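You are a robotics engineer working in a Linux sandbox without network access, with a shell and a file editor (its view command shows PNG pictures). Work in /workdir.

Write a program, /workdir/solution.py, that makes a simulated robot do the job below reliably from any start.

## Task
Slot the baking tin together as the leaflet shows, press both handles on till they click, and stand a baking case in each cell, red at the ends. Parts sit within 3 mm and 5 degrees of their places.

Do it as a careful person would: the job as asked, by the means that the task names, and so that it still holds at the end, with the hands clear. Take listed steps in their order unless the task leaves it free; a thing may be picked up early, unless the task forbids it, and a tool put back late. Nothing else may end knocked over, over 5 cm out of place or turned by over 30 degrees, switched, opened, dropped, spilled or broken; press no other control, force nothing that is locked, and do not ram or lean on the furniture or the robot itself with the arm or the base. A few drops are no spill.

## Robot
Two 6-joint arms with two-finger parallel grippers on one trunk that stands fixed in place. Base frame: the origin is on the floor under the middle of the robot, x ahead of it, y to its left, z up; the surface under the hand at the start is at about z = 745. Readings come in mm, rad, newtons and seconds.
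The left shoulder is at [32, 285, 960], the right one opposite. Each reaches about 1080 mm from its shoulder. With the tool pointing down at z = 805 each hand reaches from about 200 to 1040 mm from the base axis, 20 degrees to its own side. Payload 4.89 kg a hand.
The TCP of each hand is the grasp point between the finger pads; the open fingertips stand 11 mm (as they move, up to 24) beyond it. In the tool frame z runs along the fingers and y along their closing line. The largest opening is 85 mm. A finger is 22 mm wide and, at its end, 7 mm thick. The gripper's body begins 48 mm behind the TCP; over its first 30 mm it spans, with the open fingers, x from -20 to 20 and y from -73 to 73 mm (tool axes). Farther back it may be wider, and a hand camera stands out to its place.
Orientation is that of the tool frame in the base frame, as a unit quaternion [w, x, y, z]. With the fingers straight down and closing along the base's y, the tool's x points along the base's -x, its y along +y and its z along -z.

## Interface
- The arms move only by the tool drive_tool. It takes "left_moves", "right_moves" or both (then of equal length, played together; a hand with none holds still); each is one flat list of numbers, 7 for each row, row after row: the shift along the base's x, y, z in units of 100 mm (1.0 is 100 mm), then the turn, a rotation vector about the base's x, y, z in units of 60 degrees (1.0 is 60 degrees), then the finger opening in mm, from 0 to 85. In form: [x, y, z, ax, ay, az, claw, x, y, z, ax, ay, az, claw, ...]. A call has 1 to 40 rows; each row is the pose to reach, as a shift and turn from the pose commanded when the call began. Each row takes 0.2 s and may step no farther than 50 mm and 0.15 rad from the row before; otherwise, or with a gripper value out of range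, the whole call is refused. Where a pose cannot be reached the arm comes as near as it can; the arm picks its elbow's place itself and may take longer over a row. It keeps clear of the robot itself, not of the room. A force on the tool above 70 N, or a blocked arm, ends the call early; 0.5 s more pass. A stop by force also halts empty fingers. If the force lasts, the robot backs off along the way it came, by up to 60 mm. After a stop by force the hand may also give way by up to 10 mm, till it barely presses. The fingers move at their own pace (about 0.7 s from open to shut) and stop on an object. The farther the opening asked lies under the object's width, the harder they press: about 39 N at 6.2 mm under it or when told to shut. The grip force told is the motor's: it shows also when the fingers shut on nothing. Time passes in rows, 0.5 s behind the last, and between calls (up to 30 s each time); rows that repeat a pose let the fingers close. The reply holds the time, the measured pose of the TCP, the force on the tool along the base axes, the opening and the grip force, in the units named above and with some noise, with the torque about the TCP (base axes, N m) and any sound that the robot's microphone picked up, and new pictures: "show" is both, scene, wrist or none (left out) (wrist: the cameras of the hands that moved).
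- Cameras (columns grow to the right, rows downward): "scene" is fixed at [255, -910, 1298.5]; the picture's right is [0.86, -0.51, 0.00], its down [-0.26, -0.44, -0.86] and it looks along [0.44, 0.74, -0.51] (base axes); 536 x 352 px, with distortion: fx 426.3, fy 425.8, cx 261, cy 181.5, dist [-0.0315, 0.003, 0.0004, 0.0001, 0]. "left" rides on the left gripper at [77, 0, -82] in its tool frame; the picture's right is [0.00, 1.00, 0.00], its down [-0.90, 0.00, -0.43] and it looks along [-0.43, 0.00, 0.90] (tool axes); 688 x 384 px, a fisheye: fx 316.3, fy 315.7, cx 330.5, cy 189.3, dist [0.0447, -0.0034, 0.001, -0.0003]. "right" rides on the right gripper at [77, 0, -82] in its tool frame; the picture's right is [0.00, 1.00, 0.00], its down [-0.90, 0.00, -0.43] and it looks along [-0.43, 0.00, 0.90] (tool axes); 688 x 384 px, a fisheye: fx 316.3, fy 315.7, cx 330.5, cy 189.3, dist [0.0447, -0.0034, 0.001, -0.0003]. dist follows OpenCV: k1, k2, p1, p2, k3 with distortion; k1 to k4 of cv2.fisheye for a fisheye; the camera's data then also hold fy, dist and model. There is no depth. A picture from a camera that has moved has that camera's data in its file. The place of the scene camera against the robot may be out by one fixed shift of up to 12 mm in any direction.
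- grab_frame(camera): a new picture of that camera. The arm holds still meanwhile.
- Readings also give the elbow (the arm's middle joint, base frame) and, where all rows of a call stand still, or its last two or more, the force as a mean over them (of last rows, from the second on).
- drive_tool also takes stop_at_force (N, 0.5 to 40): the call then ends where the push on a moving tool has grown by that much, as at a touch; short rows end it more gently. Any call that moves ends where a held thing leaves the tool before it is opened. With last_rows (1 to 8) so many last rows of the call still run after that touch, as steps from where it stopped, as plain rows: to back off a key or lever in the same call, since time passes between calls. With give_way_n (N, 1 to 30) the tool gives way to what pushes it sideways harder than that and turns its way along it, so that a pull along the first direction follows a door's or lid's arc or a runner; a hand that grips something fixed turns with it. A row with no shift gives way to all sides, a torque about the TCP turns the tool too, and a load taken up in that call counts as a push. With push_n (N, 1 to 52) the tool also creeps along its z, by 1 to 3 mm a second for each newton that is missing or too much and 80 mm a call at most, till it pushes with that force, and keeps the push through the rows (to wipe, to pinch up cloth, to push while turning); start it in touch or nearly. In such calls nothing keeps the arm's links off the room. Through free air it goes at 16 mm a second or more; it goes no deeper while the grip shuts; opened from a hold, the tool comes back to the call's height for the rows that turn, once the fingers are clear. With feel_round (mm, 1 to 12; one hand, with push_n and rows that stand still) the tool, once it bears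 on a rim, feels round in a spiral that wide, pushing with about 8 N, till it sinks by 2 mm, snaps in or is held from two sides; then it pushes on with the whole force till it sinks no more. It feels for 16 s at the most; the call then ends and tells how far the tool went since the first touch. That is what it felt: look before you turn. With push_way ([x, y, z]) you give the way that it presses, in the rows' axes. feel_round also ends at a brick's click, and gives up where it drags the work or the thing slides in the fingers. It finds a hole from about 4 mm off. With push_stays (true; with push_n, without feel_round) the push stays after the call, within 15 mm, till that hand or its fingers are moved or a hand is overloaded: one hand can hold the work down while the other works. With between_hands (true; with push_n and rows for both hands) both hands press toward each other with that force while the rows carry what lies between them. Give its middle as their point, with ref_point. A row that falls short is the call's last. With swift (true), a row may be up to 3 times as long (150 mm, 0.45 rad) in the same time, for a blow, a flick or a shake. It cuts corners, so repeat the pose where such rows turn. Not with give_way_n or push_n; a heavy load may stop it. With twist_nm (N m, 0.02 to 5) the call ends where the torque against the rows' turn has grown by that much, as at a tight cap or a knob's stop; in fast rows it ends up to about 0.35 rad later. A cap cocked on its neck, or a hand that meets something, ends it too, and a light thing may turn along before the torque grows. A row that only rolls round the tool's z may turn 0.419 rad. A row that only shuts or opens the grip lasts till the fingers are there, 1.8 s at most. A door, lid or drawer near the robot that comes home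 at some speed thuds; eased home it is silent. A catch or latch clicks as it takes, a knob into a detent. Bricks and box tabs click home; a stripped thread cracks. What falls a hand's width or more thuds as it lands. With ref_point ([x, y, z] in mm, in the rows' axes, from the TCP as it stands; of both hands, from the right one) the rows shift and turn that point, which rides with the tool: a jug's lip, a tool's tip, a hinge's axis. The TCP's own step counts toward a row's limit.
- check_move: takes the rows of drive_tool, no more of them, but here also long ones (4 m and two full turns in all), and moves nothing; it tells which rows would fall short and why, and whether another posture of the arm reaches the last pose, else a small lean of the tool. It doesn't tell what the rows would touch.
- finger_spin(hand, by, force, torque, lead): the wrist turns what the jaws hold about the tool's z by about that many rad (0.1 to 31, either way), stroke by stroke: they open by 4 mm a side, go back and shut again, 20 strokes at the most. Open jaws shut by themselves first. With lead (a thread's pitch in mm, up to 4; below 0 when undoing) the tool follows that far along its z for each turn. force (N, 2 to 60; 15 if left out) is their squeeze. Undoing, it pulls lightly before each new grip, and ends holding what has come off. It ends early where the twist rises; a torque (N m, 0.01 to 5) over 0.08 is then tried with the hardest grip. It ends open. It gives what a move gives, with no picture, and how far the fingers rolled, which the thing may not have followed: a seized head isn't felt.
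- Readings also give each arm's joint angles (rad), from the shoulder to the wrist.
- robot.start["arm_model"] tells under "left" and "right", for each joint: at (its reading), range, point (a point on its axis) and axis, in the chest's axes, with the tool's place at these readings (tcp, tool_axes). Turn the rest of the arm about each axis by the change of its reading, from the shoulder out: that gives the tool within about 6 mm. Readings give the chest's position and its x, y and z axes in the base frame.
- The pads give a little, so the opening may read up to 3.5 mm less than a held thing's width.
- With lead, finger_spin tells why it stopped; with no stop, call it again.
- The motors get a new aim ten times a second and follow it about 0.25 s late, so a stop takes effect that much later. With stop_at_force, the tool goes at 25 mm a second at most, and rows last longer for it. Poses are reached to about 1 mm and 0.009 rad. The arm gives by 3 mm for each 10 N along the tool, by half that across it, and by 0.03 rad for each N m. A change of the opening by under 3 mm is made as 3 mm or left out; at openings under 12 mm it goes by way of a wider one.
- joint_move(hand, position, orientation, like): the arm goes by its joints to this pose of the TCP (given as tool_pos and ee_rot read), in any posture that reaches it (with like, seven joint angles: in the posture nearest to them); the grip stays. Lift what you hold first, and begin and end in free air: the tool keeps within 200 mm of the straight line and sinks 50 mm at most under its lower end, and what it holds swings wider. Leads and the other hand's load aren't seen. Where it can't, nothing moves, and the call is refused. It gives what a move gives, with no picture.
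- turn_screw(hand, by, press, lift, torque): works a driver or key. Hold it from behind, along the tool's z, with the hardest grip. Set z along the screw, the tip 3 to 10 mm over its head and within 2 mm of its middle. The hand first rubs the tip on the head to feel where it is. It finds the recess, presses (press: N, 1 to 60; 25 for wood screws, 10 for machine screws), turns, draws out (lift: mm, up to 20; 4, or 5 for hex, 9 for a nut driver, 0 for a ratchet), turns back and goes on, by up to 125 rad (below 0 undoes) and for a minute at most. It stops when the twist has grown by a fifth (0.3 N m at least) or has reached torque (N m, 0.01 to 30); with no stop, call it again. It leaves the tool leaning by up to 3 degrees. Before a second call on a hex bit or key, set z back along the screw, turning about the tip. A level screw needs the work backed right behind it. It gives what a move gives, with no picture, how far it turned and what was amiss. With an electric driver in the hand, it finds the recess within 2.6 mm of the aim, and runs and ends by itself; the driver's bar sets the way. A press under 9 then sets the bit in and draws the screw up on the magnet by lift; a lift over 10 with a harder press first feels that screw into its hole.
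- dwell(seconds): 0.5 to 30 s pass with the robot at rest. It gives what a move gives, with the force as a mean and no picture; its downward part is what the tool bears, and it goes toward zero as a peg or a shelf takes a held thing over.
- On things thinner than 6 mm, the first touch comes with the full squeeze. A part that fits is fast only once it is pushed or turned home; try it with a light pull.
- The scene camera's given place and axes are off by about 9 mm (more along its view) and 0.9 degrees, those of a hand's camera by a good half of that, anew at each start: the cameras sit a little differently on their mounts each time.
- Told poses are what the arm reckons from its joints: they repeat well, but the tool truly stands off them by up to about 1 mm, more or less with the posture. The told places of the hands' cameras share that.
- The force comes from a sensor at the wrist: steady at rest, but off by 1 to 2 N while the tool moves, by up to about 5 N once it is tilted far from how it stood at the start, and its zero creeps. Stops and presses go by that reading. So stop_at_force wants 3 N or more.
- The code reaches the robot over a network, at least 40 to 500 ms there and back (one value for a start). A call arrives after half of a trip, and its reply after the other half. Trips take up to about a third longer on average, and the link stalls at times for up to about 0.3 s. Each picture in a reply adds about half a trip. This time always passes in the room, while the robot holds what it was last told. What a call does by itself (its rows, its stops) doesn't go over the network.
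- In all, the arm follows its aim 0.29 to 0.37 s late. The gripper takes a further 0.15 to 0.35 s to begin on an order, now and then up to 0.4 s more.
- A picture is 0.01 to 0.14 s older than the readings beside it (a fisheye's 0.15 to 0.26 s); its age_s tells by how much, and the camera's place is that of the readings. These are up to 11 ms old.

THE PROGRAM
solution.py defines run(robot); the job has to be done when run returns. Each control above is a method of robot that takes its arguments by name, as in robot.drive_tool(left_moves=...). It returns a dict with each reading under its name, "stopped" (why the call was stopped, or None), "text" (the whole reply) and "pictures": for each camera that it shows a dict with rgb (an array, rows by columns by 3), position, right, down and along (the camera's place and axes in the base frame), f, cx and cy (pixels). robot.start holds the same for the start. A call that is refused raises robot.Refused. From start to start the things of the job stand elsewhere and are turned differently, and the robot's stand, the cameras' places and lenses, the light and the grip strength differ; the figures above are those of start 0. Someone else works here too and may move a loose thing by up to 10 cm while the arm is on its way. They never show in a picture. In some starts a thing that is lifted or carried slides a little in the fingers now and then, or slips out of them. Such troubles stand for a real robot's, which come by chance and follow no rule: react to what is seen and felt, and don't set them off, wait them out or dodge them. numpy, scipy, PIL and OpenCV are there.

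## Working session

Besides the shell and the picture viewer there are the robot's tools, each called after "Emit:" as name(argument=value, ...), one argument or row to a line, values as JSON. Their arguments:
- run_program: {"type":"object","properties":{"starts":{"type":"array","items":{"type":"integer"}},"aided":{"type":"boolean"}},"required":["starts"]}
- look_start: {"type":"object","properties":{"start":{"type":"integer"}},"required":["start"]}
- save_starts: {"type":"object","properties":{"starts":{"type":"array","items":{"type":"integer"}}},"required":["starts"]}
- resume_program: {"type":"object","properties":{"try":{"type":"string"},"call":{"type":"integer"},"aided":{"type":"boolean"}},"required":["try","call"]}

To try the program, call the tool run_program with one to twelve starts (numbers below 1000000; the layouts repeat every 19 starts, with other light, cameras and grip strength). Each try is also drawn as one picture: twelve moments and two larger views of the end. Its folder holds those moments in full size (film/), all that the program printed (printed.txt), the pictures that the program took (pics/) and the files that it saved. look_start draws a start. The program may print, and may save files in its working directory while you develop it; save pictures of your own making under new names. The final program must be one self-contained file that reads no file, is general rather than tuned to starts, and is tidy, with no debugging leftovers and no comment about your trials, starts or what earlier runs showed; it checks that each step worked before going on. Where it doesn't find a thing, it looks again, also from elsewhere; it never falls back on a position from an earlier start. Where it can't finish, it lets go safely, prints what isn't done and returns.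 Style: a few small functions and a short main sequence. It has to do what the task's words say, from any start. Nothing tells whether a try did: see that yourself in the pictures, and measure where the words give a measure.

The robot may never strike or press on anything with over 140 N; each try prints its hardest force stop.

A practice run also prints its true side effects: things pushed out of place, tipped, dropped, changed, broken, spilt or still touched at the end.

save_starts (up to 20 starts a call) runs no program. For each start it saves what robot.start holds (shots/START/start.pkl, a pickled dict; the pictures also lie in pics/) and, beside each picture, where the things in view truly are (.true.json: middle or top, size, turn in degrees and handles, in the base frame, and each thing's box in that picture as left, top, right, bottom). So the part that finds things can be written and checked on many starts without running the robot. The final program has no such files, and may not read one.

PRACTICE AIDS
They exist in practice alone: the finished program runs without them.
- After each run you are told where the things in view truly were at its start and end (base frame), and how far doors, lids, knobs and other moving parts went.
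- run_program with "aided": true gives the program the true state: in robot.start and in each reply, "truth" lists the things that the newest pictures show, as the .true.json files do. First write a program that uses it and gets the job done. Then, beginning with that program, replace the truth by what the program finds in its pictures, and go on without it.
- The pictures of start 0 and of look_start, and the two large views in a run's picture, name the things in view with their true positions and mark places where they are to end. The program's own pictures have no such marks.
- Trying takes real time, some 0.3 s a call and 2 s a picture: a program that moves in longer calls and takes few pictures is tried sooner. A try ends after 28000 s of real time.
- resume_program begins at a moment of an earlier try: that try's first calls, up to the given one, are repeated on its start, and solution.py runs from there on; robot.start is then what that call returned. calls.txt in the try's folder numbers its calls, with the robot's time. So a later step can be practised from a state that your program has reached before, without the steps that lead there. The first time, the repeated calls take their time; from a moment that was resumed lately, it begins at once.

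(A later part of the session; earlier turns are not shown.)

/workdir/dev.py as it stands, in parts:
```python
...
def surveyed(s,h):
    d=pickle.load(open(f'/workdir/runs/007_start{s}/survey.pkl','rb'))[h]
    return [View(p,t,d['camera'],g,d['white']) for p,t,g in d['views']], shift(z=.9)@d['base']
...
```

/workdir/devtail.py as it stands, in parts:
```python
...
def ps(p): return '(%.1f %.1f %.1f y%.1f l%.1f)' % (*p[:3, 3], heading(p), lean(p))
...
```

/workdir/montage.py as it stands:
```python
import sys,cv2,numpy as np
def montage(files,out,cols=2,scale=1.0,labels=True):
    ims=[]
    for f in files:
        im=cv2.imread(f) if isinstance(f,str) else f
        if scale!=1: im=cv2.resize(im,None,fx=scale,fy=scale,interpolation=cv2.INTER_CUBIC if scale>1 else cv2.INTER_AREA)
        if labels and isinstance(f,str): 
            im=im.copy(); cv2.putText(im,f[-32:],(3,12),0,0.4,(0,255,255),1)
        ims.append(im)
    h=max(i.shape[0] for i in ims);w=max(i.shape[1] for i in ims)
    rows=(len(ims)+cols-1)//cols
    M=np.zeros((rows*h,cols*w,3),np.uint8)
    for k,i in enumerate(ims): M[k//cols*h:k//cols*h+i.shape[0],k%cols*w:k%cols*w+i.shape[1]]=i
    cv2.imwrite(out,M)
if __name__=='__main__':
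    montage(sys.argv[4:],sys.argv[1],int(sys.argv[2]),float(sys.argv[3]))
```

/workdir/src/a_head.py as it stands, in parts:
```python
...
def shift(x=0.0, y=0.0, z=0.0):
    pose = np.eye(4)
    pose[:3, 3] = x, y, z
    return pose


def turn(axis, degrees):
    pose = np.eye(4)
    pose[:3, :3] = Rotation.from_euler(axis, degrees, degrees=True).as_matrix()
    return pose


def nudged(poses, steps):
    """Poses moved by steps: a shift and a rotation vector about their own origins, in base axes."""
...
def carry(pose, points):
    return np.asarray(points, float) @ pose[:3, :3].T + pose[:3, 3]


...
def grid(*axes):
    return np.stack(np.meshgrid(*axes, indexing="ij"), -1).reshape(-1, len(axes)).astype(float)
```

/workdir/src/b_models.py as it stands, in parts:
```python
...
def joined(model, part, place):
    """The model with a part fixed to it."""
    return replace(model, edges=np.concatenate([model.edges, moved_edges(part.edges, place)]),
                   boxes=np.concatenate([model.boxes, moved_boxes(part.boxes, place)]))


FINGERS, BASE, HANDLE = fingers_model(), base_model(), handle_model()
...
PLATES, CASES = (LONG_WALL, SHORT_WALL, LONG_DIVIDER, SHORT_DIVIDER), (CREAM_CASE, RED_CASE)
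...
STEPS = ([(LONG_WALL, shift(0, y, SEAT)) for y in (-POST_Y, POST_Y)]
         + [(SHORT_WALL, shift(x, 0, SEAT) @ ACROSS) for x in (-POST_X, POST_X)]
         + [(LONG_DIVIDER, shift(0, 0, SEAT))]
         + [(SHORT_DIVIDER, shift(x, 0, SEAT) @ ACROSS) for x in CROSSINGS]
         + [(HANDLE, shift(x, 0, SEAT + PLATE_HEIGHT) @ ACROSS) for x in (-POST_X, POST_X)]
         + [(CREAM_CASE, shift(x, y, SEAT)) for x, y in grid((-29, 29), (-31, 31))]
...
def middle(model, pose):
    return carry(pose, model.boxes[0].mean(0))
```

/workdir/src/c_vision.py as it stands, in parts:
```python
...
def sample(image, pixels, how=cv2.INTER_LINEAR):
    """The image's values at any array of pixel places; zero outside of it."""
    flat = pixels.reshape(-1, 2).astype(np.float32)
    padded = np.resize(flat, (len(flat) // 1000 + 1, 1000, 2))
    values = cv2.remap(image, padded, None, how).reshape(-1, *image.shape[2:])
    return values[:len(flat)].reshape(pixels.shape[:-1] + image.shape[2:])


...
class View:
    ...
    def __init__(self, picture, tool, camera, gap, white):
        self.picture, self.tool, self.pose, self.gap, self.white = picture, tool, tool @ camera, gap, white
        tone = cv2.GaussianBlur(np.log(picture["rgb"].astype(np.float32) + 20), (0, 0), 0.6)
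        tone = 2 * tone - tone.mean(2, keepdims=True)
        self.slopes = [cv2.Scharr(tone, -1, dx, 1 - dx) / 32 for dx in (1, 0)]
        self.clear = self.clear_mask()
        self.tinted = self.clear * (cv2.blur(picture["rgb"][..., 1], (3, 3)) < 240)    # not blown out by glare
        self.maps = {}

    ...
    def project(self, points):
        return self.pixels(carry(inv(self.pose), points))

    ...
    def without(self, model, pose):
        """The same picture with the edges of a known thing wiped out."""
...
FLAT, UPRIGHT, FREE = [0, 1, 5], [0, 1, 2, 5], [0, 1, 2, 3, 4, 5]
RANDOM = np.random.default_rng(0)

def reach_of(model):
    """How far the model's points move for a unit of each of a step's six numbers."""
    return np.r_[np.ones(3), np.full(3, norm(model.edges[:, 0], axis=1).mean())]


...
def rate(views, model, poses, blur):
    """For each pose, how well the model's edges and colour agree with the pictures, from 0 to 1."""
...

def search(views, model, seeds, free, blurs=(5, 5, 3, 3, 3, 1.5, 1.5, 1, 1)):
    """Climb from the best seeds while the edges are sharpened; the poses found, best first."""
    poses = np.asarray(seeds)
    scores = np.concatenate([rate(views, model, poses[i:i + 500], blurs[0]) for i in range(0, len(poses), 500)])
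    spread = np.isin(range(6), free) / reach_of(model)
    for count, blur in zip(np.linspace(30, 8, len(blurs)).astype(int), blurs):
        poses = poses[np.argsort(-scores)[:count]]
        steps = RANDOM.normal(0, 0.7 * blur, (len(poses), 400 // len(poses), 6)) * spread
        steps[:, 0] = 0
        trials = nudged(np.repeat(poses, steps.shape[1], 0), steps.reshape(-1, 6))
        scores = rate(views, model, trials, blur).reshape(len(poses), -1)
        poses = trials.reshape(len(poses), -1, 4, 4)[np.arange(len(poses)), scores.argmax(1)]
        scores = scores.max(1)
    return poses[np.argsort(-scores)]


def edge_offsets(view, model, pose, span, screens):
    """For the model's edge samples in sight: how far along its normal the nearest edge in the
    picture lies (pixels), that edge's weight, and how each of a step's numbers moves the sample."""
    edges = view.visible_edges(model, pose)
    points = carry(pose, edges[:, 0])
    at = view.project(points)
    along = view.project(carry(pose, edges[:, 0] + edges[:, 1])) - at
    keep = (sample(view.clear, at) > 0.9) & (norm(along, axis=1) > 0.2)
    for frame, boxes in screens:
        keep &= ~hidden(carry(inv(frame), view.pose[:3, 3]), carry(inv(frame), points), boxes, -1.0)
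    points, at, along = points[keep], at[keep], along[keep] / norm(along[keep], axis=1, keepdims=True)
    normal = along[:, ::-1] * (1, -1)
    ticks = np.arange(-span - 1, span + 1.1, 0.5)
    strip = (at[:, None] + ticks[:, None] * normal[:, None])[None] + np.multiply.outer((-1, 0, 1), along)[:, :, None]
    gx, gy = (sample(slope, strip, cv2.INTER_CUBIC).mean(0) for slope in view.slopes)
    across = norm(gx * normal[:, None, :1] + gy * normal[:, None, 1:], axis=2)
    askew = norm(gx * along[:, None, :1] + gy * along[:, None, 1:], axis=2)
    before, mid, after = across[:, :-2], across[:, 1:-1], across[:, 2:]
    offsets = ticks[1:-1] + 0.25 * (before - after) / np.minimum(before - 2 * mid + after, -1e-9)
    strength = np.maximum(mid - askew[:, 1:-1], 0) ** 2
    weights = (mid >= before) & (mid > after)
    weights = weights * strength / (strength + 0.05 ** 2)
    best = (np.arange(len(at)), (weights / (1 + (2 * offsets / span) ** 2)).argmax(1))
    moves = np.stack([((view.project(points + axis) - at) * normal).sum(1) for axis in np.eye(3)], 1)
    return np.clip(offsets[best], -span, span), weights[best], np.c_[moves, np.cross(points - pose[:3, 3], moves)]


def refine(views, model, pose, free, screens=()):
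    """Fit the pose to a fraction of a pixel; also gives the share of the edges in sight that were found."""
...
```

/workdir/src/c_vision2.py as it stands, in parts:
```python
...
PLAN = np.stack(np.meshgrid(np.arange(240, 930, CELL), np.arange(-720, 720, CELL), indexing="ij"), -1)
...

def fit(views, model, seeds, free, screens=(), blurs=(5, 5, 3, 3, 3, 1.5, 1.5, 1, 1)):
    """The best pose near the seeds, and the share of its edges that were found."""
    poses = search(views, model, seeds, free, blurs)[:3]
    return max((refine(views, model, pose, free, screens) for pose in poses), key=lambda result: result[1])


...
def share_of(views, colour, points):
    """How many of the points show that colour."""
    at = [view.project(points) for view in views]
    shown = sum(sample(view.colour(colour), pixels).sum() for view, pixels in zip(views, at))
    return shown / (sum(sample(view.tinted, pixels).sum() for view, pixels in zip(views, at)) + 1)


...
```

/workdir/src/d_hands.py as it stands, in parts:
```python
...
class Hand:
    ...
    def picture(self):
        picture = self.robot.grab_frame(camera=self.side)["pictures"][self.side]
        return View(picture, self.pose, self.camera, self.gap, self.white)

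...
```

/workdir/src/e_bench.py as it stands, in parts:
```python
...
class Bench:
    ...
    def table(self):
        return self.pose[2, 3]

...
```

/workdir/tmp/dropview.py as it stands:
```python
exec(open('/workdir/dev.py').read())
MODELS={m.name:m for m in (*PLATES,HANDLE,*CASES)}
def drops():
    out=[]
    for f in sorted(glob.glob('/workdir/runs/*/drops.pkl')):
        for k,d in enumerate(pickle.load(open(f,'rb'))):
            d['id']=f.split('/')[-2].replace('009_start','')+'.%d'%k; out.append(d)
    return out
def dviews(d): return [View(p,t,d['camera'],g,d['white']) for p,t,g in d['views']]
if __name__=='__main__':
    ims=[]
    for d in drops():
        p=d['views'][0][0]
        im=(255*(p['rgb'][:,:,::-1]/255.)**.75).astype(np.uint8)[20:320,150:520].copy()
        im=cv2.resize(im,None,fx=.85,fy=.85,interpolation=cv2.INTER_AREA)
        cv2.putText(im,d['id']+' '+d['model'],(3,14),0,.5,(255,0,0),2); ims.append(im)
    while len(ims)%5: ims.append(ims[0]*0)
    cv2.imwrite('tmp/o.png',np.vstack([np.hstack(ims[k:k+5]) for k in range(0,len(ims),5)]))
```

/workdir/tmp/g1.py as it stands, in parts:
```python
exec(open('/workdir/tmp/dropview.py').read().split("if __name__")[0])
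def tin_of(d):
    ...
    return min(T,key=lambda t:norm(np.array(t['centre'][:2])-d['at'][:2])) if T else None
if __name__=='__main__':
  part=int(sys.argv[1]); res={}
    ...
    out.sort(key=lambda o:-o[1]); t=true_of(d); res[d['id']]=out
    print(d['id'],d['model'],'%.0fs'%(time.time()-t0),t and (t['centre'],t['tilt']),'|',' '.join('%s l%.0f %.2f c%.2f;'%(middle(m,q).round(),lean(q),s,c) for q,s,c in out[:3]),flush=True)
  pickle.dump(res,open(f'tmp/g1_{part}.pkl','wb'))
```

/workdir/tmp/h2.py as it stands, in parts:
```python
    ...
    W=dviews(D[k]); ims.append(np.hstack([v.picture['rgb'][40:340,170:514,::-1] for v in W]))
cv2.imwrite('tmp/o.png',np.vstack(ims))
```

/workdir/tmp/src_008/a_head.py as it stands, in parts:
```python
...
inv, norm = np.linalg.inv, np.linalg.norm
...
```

```bash
cd /workdir
python3 - <<'P'
p='src/c_vision.py'; s=open(p).read()
a=s.index('def search('); b=s.index('def edge_offsets')
s=s[:a]+'''def search(views, model, seeds, free, blurs, width=30):
    """Climb from so many of the best seeds while the edges are sharpened; the poses found, best first."""
    def rated(poses, blur):
        return np.concatenate([rate(views, model, poses[i:i + 500], blur) for i in range(0, len(poses), 500)])

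    poses = np.asarray(seeds)
    scores, spread = rated(poses, blurs[0]), np.isin(range(6), free) / reach_of(model)
    for count, blur in zip(np.geomspace(width, 8, len(blurs)).astype(int), blurs):
        poses = poses[np.argsort(-scores)[:count]]
        steps = RANDOM.normal(0, 0.7 * blur, (len(poses), max(400 // len(poses), 14), 6)) * spread
        steps[:, 0] = 0
        trials = nudged(np.repeat(poses, steps.shape[1], 0), steps.reshape(-1, 6))
        scores = rated(trials, blur).reshape(len(poses), -1)
        poses = trials.reshape(len(poses), -1, 4, 4)[np.arange(len(poses)), scores.argmax(1)]
        scores = scores.max(1)
    return poses[np.argsort(-scores)]


'''+s[b:]
s=s.replace('''RANDOM = np.random''','''COARSE, FINE = (5, 5, 3, 3, 3, 1.5, 1.5, 1, 1), (3, 3, 1.5, 1, 1)    # blurs in pixels
RANDOM = np.random''')
s=s.replace('''        self.tinted = self.clear * (cv2.blur(picture["rgb"][..., 1], (3, 3)) < 240)    # not blown out by glare
''','''        self.tinted = self.clear * (cv2.blur(picture["rgb"][..., 1], (3, 3)) < 240)    # not washed out by glare
''')
s=s.replace('''    keep = (sample(view.clear, at) > 0.9) & (norm(along, axis=1) > 0.2)
''','''    keep = (sample(view.clear, at) > 0.9) & (norm(along, axis=1) > 0.2)
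    keep &= sample(view.tinted, at[:, None] + grid((-2, 2), (-2, 2))).any(1)
''')
open(p,'w').write(s)

p='src/c_vision2.py'; s=open(p).read()
s=s.replace('''def fit(views, model, seeds, free, screens=(), blurs=(5, 5, 3, 3, 3, 1.5, 1.5, 1, 1)):
    """The best pose near the seeds, and the share of its edges that were found."""
    poses = search(views, model, seeds, free, blurs)[:3]
    return max((refine(views, model, pose, free, screens) for pose in poses), key=lambda result: result[1])
''','''def fit(views, model, seeds, free, screens=(), blurs=COARSE, width=30):
    """The best pose near the seeds, and the share of its edges that were found."""
    fits = [refine(views, model, pose, free, screens) for pose in search(views, model, seeds, free, blurs, width)[:3]]
    poses, shares = map(np.array, zip(*fits))
    return fits[np.argmax(shares + 2 * rate(views, model, poses, 1))]
''')
s+='''

def turned_over(model, pose):
    """Seeds round the pose for the ways up that are easily taken for one another."""
    centre = shift(*model.boxes[0].mean(0))
    turns = [turn("x", angle) for angle in ((0, 180) if model in PLATES else (0, 90, 180, 270))]
    turns += [turn("y", angle) for angle in (90, 270) if model in CASES]
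    return [pose @ centre @ shift(x) @ way @ inv(centre) for way in turns for x in range(-18, 19, 6)]


def scattered(model, point, count=40000):
    """Random poses in which a dropped part may have come to rest round a point of the table."""
    angles = RANDOM.normal(0, (28, 14, 0), (count, 3)) * (RANDOM.random((count, 1)) < 0.6)
    angles += np.c_[RANDOM.choice((0, 90), count), np.zeros(count), RANDOM.uniform(0, 360, count)]
    poses = np.tile(np.eye(4), (count, 1, 1))
    poses[:, :3, :3] = Rotation.from_euler("xyz", angles, degrees=True).as_matrix()
    corners = grid(*model.boxes[0].T) @ poses[:, :3, :3].transpose(0, 2, 1)
    lifts = RANDOM.random(count) * RANDOM.choice((14, 14, 58), count) - corners[..., 2].min(1)
    poses[:, :3, 3] = point + np.c_[RANDOM.normal(0, 55, (count, 2)) - corners.mean(1)[:, :2], lifts]
    return poses


def find_fallen(views, model, point, screens):
    """Where the views show the model in any pose round the point, as (pose, share)."""
    found = []
    for _ in range(4):
        pose, share = fit(views, model, scattered(model, point), FREE, screens, (5, 5) + COARSE, 400)
        pose, share = fit(views, model, turned_over(model, pose), FREE, screens, FINE)
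        colour = share_of(views, model.colour, carry(pose, model.body))
        note("  fallen", ps(pose), middle(model, pose), share, colour)
        if share > 0.36 and colour > 0.45 and carry(pose, model.edges[:, 0])[:, 2].min() > point[2] - 5:
            found.append((pose, share))
        views = [view.without(model, pose) for view in views]
    return found
'''
open(p,'w').write(s)
P
cat > tmp/g2.py <<'P'
exec(open('/workdir/tmp/dropview.py').read().split("if __name__")[0])
def tin_of(d):
    tin=BASE
    for k in d['built']: tin=joined(tin,*STEPS[k])
    return tin
def true_all(d):
    return {tuple(t['centre']):t for tr in d['truth'] if tr for t in tr if t['name'].replace('tin ','')==d['model']}.values()
if __name__=='__main__':
  part=int(sys.argv[1]); res={}
  for d in drops()[part::2]:
    if len(sys.argv)>2 and d['id'] not in sys.argv[2:]: continue
    m=MODELS[d['model']]; tin=tin_of(d); V=dviews(d); W=[v.without(tin,d['tin']) for v in V]; t0=time.time(); N=[]
    def note(*a): N.append(a)
    res[d['id']]=F=find_fallen(W,m,np.r_[d['at'][:2],d['tin'][2,3]],[(d['tin'],tin.boxes)])
    T=list(true_all(d)); txt=''
    for _,p,c,s,col in N:
        t=min(T,key=lambda t:norm(t['centre']-c)) if T else None
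        l=float(p.split('lean ')[1][:-1])
        txt+=' | %.2f c%.2f '%(s,col)+('TRUE e%.1f dl%.0f'%(norm(t['centre']-c),l-t['tilt']) if t and norm(t['centre']-c)<8 else '%s l%.0f'%(c.round().astype(int),l))
    near=[t['centre'] for t in T if norm(np.array(t['centre'][:2])-d['at'][:2])<130]
    print(d['id'],d['model'][:9],'%.0fs'%(time.time()-t0),len(near),txt,flush=True)
  pickle.dump(res,open(f'tmp/g2_{part}.pkl','wb'))
P
export OMP_NUM_THREADS=1; (timeout 570 python3 tmp/g2.py 0 > tmp/g2_0.txt 2>&1 & timeout 570 python3 tmp/g2.py 1 > tmp/g2_1.txt 2>&1; wait); cat tmp/g2_[01].txt | sort
```

```text
10.0 long wall 40s 2  | 0.67 c0.98 TRUE e1.3 dl1 | 0.58 c0.93 [805 -29 758] l60 | 0.19 c0.98 [537 -19 753] l174 | 0.37 c0.94 [ 778 -157  772] l137
10.1 short wal 39s 1  | 0.91 c0.98 TRUE e1.4 dl-0 | 0.55 c0.74 [770  46 775] l145 | 0.54 c0.98 [650  19 800] l70 | 0.55 c0.98 [579 -68 771] l70
10.2 short wal 39s 1  | 0.82 c0.96 TRUE e1.5 dl0 | 0.79 c0.97 TRUE e2.2 dl1 | 0.49 c0.69 [384  88 769] l168 | 0.38 c0.95 [549 -26 735] l145
10.3 long divi 45s 1  | 0.76 c0.95 TRUE e1.0 dl-1 | 0.53 c0.51 [ 553 -260  777] l40 | 0.20 c0.95 TRUE e3.6 dl14 | 0.15 c0.96 TRUE e5.2 dl21
11.0 handle 42s 0  | 0.69 c0.91 [ 457 -255  756] l6 | 0.45 c0.77 [ 336 -109  753] l96 | 0.49 c0.38 [ 281 -143  769] l164 | 0.48 c0.71 [ 205 -239  801] l143
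11.1 handle 43s 0  | 0.70 c0.93 [ 573 -428  759] l1 | 0.65 c0.82 [ 457 -255  756] l7 | 0.49 c0.37 [ 669 -239  811] l53 | 0.29 c0.88 [ 522 -171  755] l133
11.2 cream bak 41s 1  | 0.63 c0.79 TRUE e1.4 dl-2 | 0.41 c0.95 TRUE e1.4 dl1 | 0.36 c0.89 [ 249 -200  773] l13 | 0.31 c0.86 [ 534 -270  787] l134
11.3 cream bak 41s 2  | 0.72 c0.90 TRUE e1.9 dl-0 | 0.56 c0.78 TRUE e2.9 dl2 | 0.49 c0.93 TRUE e1.0 dl1 | 0.22 c0.87 [ 449 -139  789] l154
13.0 long divi 44s 1  | 0.66 c0.84 TRUE e1.7 dl-1 | 0.44 c0.17 [695 103 771] l162 | 0.07 c0.88 [746 105 810] l14 | 0.31 c0.55 [666 213 778] l13
13.1 short div 42s 1  | 0.71 c0.97 TRUE e1.4 dl2 | 0.60 c0.91 [750 154 806] l27 | 0.38 c0.98 [743  37 817] l8 | 0.23 c0.95 [739 157 801] l163
13.2 short div 41s 2  | 0.83 c0.91 TRUE e1.0 dl0 | 0.77 c0.98 TRUE e1.2 dl0 | 0.62 c0.98 [743 151 802] l9 | 0.70 c0.95 TRUE e1.3 dl2
13.3 short div 41s 1  | 0.63 c0.99 [749 134 780] l104 | 0.86 c0.91 TRUE e0.9 dl1 | 0.70 c0.99 TRUE e1.6 dl3 | 0.57 c0.82 TRUE e0.9 dl-1
14.0 short div 42s 2  | 0.51 c0.77 TRUE e0.4 dl-0 | 0.62 c0.22 [688  54 758] l44 | 0.63 c0.08 [864 -10 764] l45 | 0.23 c0.83 [ 707 -121  771] l17
14.1 short div 39s 1  | 0.82 c0.73 TRUE e0.2 dl0 | 0.63 c0.09 [505  -3 778] l44 | 0.51 c0.93 TRUE e1.2 dl1 | 0.63 c0.01 [863 -31 772] l30
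14.2 handle 40s 0  | 0.48 c0.53 [ 634 -131  798] l3 | 0.43 c0.12 [ 829 -151  793] l46 | 0.40 c0.00 [647  58 747] l63 | 0.41 c0.26 [481 -27 764] l157
14.3 handle 40s 0  | 0.49 c0.56 [ 880 -183  762] l18 | 0.41 c0.89 [ 799 -155  799] l1 | 0.51 c0.87 [ 635 -131  799] l3 | 0.61 c0.59 [ 916 -160  813] l58
2.0 long divi 42s 1  | 0.78 c0.48 TRUE e1.9 dl0 | 0.40 c0.20 [ 662 -272  765] l138 | 0.51 c0.00 [ 448 -146  782] l150 | 0.50 c0.12 [621  58 755] l145
2.1 short div 42s 1  | 0.69 c0.31 [ 620 -125  772] l3 | 0.79 c0.52 TRUE e1.4 dl0 | 0.81 c0.98 TRUE e1.6 dl0 | 0.70 c0.95 TRUE e4.9 dl10
2.2 short div 38s 2  | 0.67 c0.79 TRUE e2.7 dl-1 | 0.67 c0.34 [ 620 -126  771] l2 | 0.37 c0.86 TRUE e2.3 dl-2 | 0.48 c0.03 [723  65 739] l24
2.3 short div 39s 3  | 0.87 c0.98 TRUE e1.2 dl1 | 0.65 c0.95 TRUE e1.5 dl1 | 0.32 c0.61 [592 -83 789] l26 | 0.14 c0.97 TRUE e7.7 dl-32
3.0 cream bak 41s 1  | 0.47 c0.94 TRUE e3.1 dl2 | 0.66 c0.00 [ 415 -170  780] l2 | 0.63 c0.00 [ 493 -255  781] l2 | 0.23 c0.92 TRUE e4.2 dl140
3.1 cream bak 41s 2  | 0.68 c0.87 TRUE e1.0 dl0 | 0.52 c0.94 TRUE e1.5 dl-1 | 0.73 c0.00 [ 687 -210  779] l2 | 0.65 c0.00 [ 415 -170  780] l1
3.2 red bakin 40s 0  | 0.41 c0.94 [523  29 798] l49 | 0.17 c0.91 [529  26 800] l112 | 0.70 c0.99 TRUE e1.3 dl1 | 0.17 c0.92 TRUE e5.9 dl143
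3.3 red bakin 41s 1  | 0.42 c0.99 TRUE e1.3 dl-0 | 0.37 c0.95 [523  29 798] l49 | 0.20 c0.96 TRUE e6.4 dl104 | 0.19 c0.93 [529  24 798] l124
6.0 short div 38s 1  | 0.85 c0.98 TRUE e0.7 dl0 | 0.72 c0.97 TRUE e4.4 dl11 | 0.80 c0.98 TRUE e1.2 dl1 | 0.44 c0.29 [597  -6 772] l0
6.1 short div 39s 2  | 0.85 c0.87 TRUE e0.3 dl0 | 0.74 c0.96 TRUE e5.4 dl5 | 0.68 c0.64 TRUE e0.6 dl-0 | 0.36 c0.93 TRUE e6.6 dl5
6.2 short div 37s 3  | 0.86 c0.99 TRUE e0.5 dl-0 | 0.74 c0.74 TRUE e1.0 dl-0 | 0.40 c0.84 TRUE e0.4 dl0 | 0.16 c0.87 [527 131 774] l16
```

```bash
cd /workdir; cat src/e_bench.py | sed -n '38,160p'; ls tmp/*.py | head -40
```

```text
            return base
    raise Trouble("the tin's base was not found")


def rests_of(model):
    """The ways in which a part can rest on a level top."""
    return [np.eye(4), turn("x", 86 if model in CASES else 90)]


def seeds_at(model, pose):
    """Poses from which to start fitting a part that was seen roughly there."""
    if model in PLATES:
        return [pose @ shift(x) for x in (-8, 0, 8)]
    axes = pose[:2, :3] * (1, 1, 1) if model in CASES else pose[:2, :1]
    x, y = axes[:, norm(axes, axis=0).argmax()]
    spot = shift(*middle(model, pose)) @ turn("z", np.degrees(np.arctan2(y, x)))
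    tips = [turn("x", angle) @ shift(*-model.boxes[0].mean(0)) for angle in (0, 22, 88)]
    offsets = grid((-7, 0, 7), (-7, 0, 7), (-7, 0, 7))
    return [pose] + [spot @ shift(*offset) @ twin @ tip for offset in offsets for twin in twins(model) for tip in tips]


def overlap(one, other):
    """Whether two sightings, each (model, pose), take up the same room."""
    return any((abs(carry(inv(a[1]), middle(*b)) - a[0].boxes[0].mean(0)) < np.ptp(a[0].boxes[0], axis=0) / 2 + 7).all()
               for a, b in ((one, other), (other, one)))


class Bench:
    """The hands, the tin as built so far, and where loose parts were seen."""

    def __init__(self, robot):
        readings = dict(robot.start)
        self.hands = [Hand(robot, side, readings) for side in ("left", "right")]
        self.busy, self.tin, self.pose = self.hands[0], BASE, shift(z=TABLE)
        self.loose, self.snags = [], np.zeros((0, 3))

    def set_up(self):
        first, second = (calibrate(self.use(hand)) for hand in self.hands)
        self.pose = shift(z=(first[2, 3] - second[2, 3]) / 2) @ second

    @property
    def table(self):
        return self.pose[2, 3]

    def other(self, hand):
        return self.hands[hand is self.hands[0]]

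    def use(self, hand):
        self.other(hand).park()
        self.busy = hand
        return hand

    def hand_for(self, part, goal):
        """The hand on the part's side, unless the other reaches both poses much more easily."""
        def stretch(hand):
            far = [norm(pose[:2, 3] - hand.shoulder[:2]) for pose in (part, goal)]
            return far[0] + 10 * max(max(far) - 830, 0)
        return self.use(min(self.hands, key=stretch))

    def height(self, hand):
        """The TCP's height at which the hand and its load pass over everything."""
        points = carry(hand.held, hand.load.edges[:, 0]) if hand.load else np.zeros((1, 3))
        return self.table + CLEAR + max(24, points[:, 2].max(), -(points @ hand.aim[2, :3]).min())

    def survey(self, wanted):
        """Look over the whole table for the wanted kind of part and for those that stand round it."""
        views = [view for hand in self.hands for view in overview(self.use(hand))]
        self.loose = []
        for model in PLATES[PLATES.index(wanted):] if wanted in PLATES else (HANDLE, *CASES):
            rests, lifts = (rests_of(model)[:1], [BOARD]) if model in PLATES else (rests_of(model), [0, BOARD])
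            for pose, share in find(views, model, rests, self.table + np.array(lifts), 20):
                inside = (abs(carry(inv(self.pose), middle(model, pose))[:2]) < (130, 70)).all()
                if share > 0.42 and not inside and not any(overlap((model, pose), seen) for seen in self.loose if seen[0] is model):
                    self.loose.append((model, pose))
                    note("  seen", model.name, ps(pose), share)

    def close_views(self, hand, model, pose):
        """A picture from either side of a part."""
        hand.claw = OPEN
        yaw = 0 if model in CASES else facing(heading(pose))
        spot = shift(*middle(model, pose)) @ turn("z", yaw)
        return [hand.look(carry(spot, (0, y, 0)), 235, yaw, 0, self.height(hand)) for y in (-45, 45)]

    def inspect(self, hand, model, pose):
        """Look closely at a sighting; gives the true poses of the parts of that kind there, and of their neighbours."""
        views = self.close_views(hand, model, pose)
        close = [seen for seen in self.loose if seen[1] is pose
                 or model not in PLATES and norm(middle(*seen) - middle(model, pose)) < 100]
        self.loose = [seen for seen in self.loose if not any(seen is other for other in close)]
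        found = []
        for kind, rough in close:
            exact, share = loose_fit(views, kind, seeds_at(kind, rough))
            note("  close", kind.name, ps(exact), share)
            if share > 0.52 and not any(overlap((kind, exact), seen) for seen in found):
                found.append((kind, exact))
        self.loose = found + [seen for seen in self.loose if not any(overlap(seen, other) for other in found)]
        return [exact for kind, exact in found if kind is model]

    def obstacles(self, pose):
        """Points on everything known, save the part at that pose."""
        things = [seen for seen in self.loose if seen[1] is not pose] + [(self.tin, self.pose)]
        return np.concatenate([self.snags] + [carry(at, model.edges[:, 0]) for model, at in things])

    def watch_tin(self, hand, stand):
        """Measure the tin's pose from the tool pose stand (in the tin's frame), following it if it has been moved."""
        for attempt in range(4):
            hand.travel(self.pose @ stand, self.height(hand))
            view, before = hand.picture(), self.pose
            seeds = [before, search([view], self.tin, [before], FLAT, (3, 1.5, 1))[0]]
            self.pose, share = max((refine([view], self.tin, seed, FLAT, hand.screens()) for seed in seeds), key=lambda f: f[1])
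            note("  tin", ps(self.pose), share)
            if share < 0.45:
                views = [hand.look(before[:3, 3] + (-30, y, 0), 380, 0, 0, self.height(hand)) for y in (-50, 50)]
                steps = grid(range(-120, 121, 8), range(-120, 121, 8), [0], [0], [0], np.radians(range(-60, 61, 4)))
                self.pose, share = fit(views, self.tin, nudged(before, steps), FLAT, hand.screens())
                note("  tin sought", ps(self.pose), share)
                self.pose = self.pose if share > 0.4 else before
            elif norm(self.pose[:3, 3] - before[:3, 3]) < 10:
                return view
        raise Trouble("the tin was not found")
tmp/col.py
tmp/dropview.py
tmp/e_task_v1.py
tmp/e_task_v2.py
tmp/g1.py
tmp/g2.py
tmp/h1.py
tmp/h2.py
tmp/hook_drops.py
tmp/inh2.py
tmp/inhand.py
tmp/m.py
tmp/show.py
tmp/t1.py
tmp/t10.py
tmp/t11.py
tmp/t12.py
tmp/t13.py
tmp/t2.py
tmp/t3.py
tmp/t4.py
tmp/t5.py
tmp/t6.py
tmp/t7.py
tmp/t8.py
tmp/t9.py
```

```bash
cd /workdir; cat > tmp/leaf.py <<'P'
exec(open('/workdir/dev.py').read())
ims=[]
for s in (0,1,3,8,11,14):
    V=[];
    for h in ('left','right'):
        v,base=surveyed(s,h); V+=v
    pts=np.dstack([PLAN,np.full(PLAN.shape[:2],745.)])
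    ext=np.stack(np.meshgrid(np.arange(240,1050,3.),np.arange(-720,720,3.),indexing='ij'),-1); pts=np.dstack([ext,np.full(ext.shape[:2],745.)])
    tot=0;w=0
    for v in V:
        at=v.project(pts); c=sample(v.clear,at)/norm(pts-v.pose[:3,3],axis=2)**12*1e30
        tot=tot+sample(v.picture['rgb'],at)*c[...,None]; w=w+c
    im=(tot/(w[...,None]+1e-12)).astype(np.uint8)[::-1,::-1,::-1].copy()
    for x in range(300,1050,100):
        y=int(len(im)-1-(x-240)/3); cv2.line(im,(0,y),(12,y),(255,0,0),1); cv2.putText(im,str(x),(14,y+4),0,.35,(255,0,0),1)
    cv2.putText(im,'%d base %d %d'%(s,*base[:2,3]),(300,260),0,.5,(0,0,255),1)
    ims.append(im)
cv2.imwrite('tmp/o.png',np.vstack([np.hstack(ims[k:k+3]) for k in (0,3)]))
P
python3 tmp/leaf.py
```

```text
(no output)
```

View /workdir/tmp/o.png

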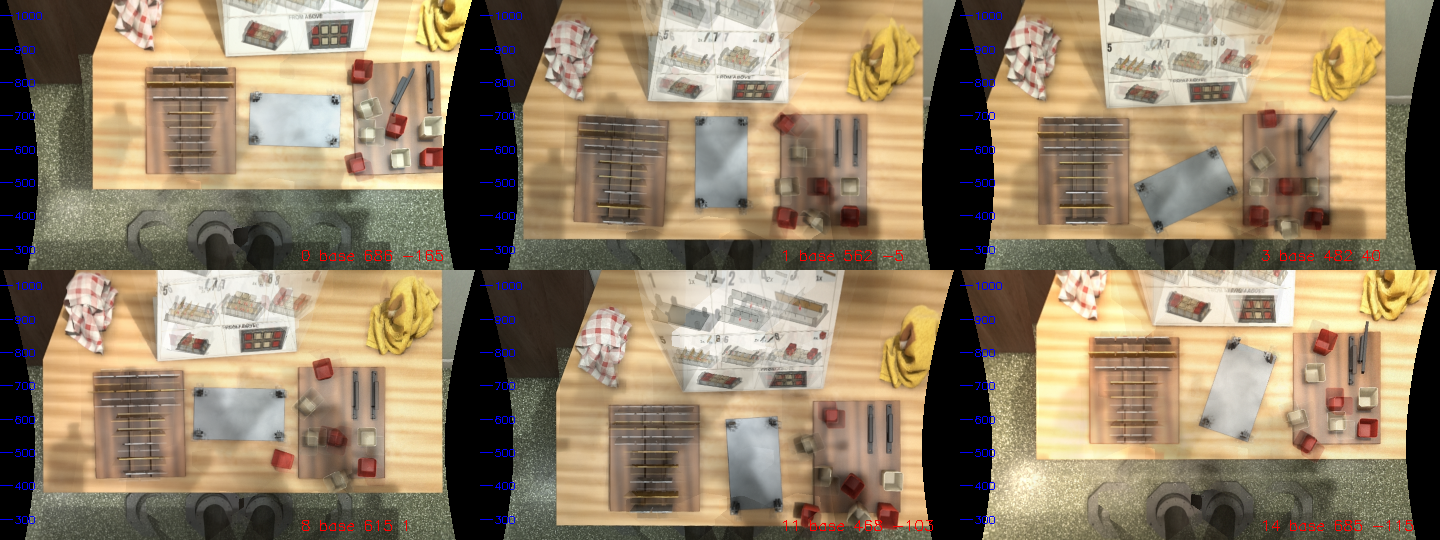

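```bash
cd /workdir && ls && cat build.sh && wc -l src/*.py devtail.py
```

```text
ba.py
basic.py
build.sh
dev.py
devtail.py
geo.py
main1.py
montage.py
pics
runs
shots
solution.py
src
start0
tmp
#!/bin/bash
# build.sh [final]
cd /workdir
python3 - "$1" <<'P'
import glob,sys
s="\n\n".join(open(f).read().rstrip("\n")+"\n" for f in sorted(glob.glob("src/*.py")))
if sys.argv[1]!="final": s+=open("devtail.py").read()
open("solution.py","w").write(s); compile(s,"solution.py","exec"); print(len(s.splitlines()),"lines")
P
   68 src/a_head.py
  159 src/b_models.py
  207 src/c_vision.py
  140 src/c_vision2.py
  140 src/d_hands.py
  157 src/e_bench.py
  215 src/f_task.py
   31 devtail.py
 1117 total
```

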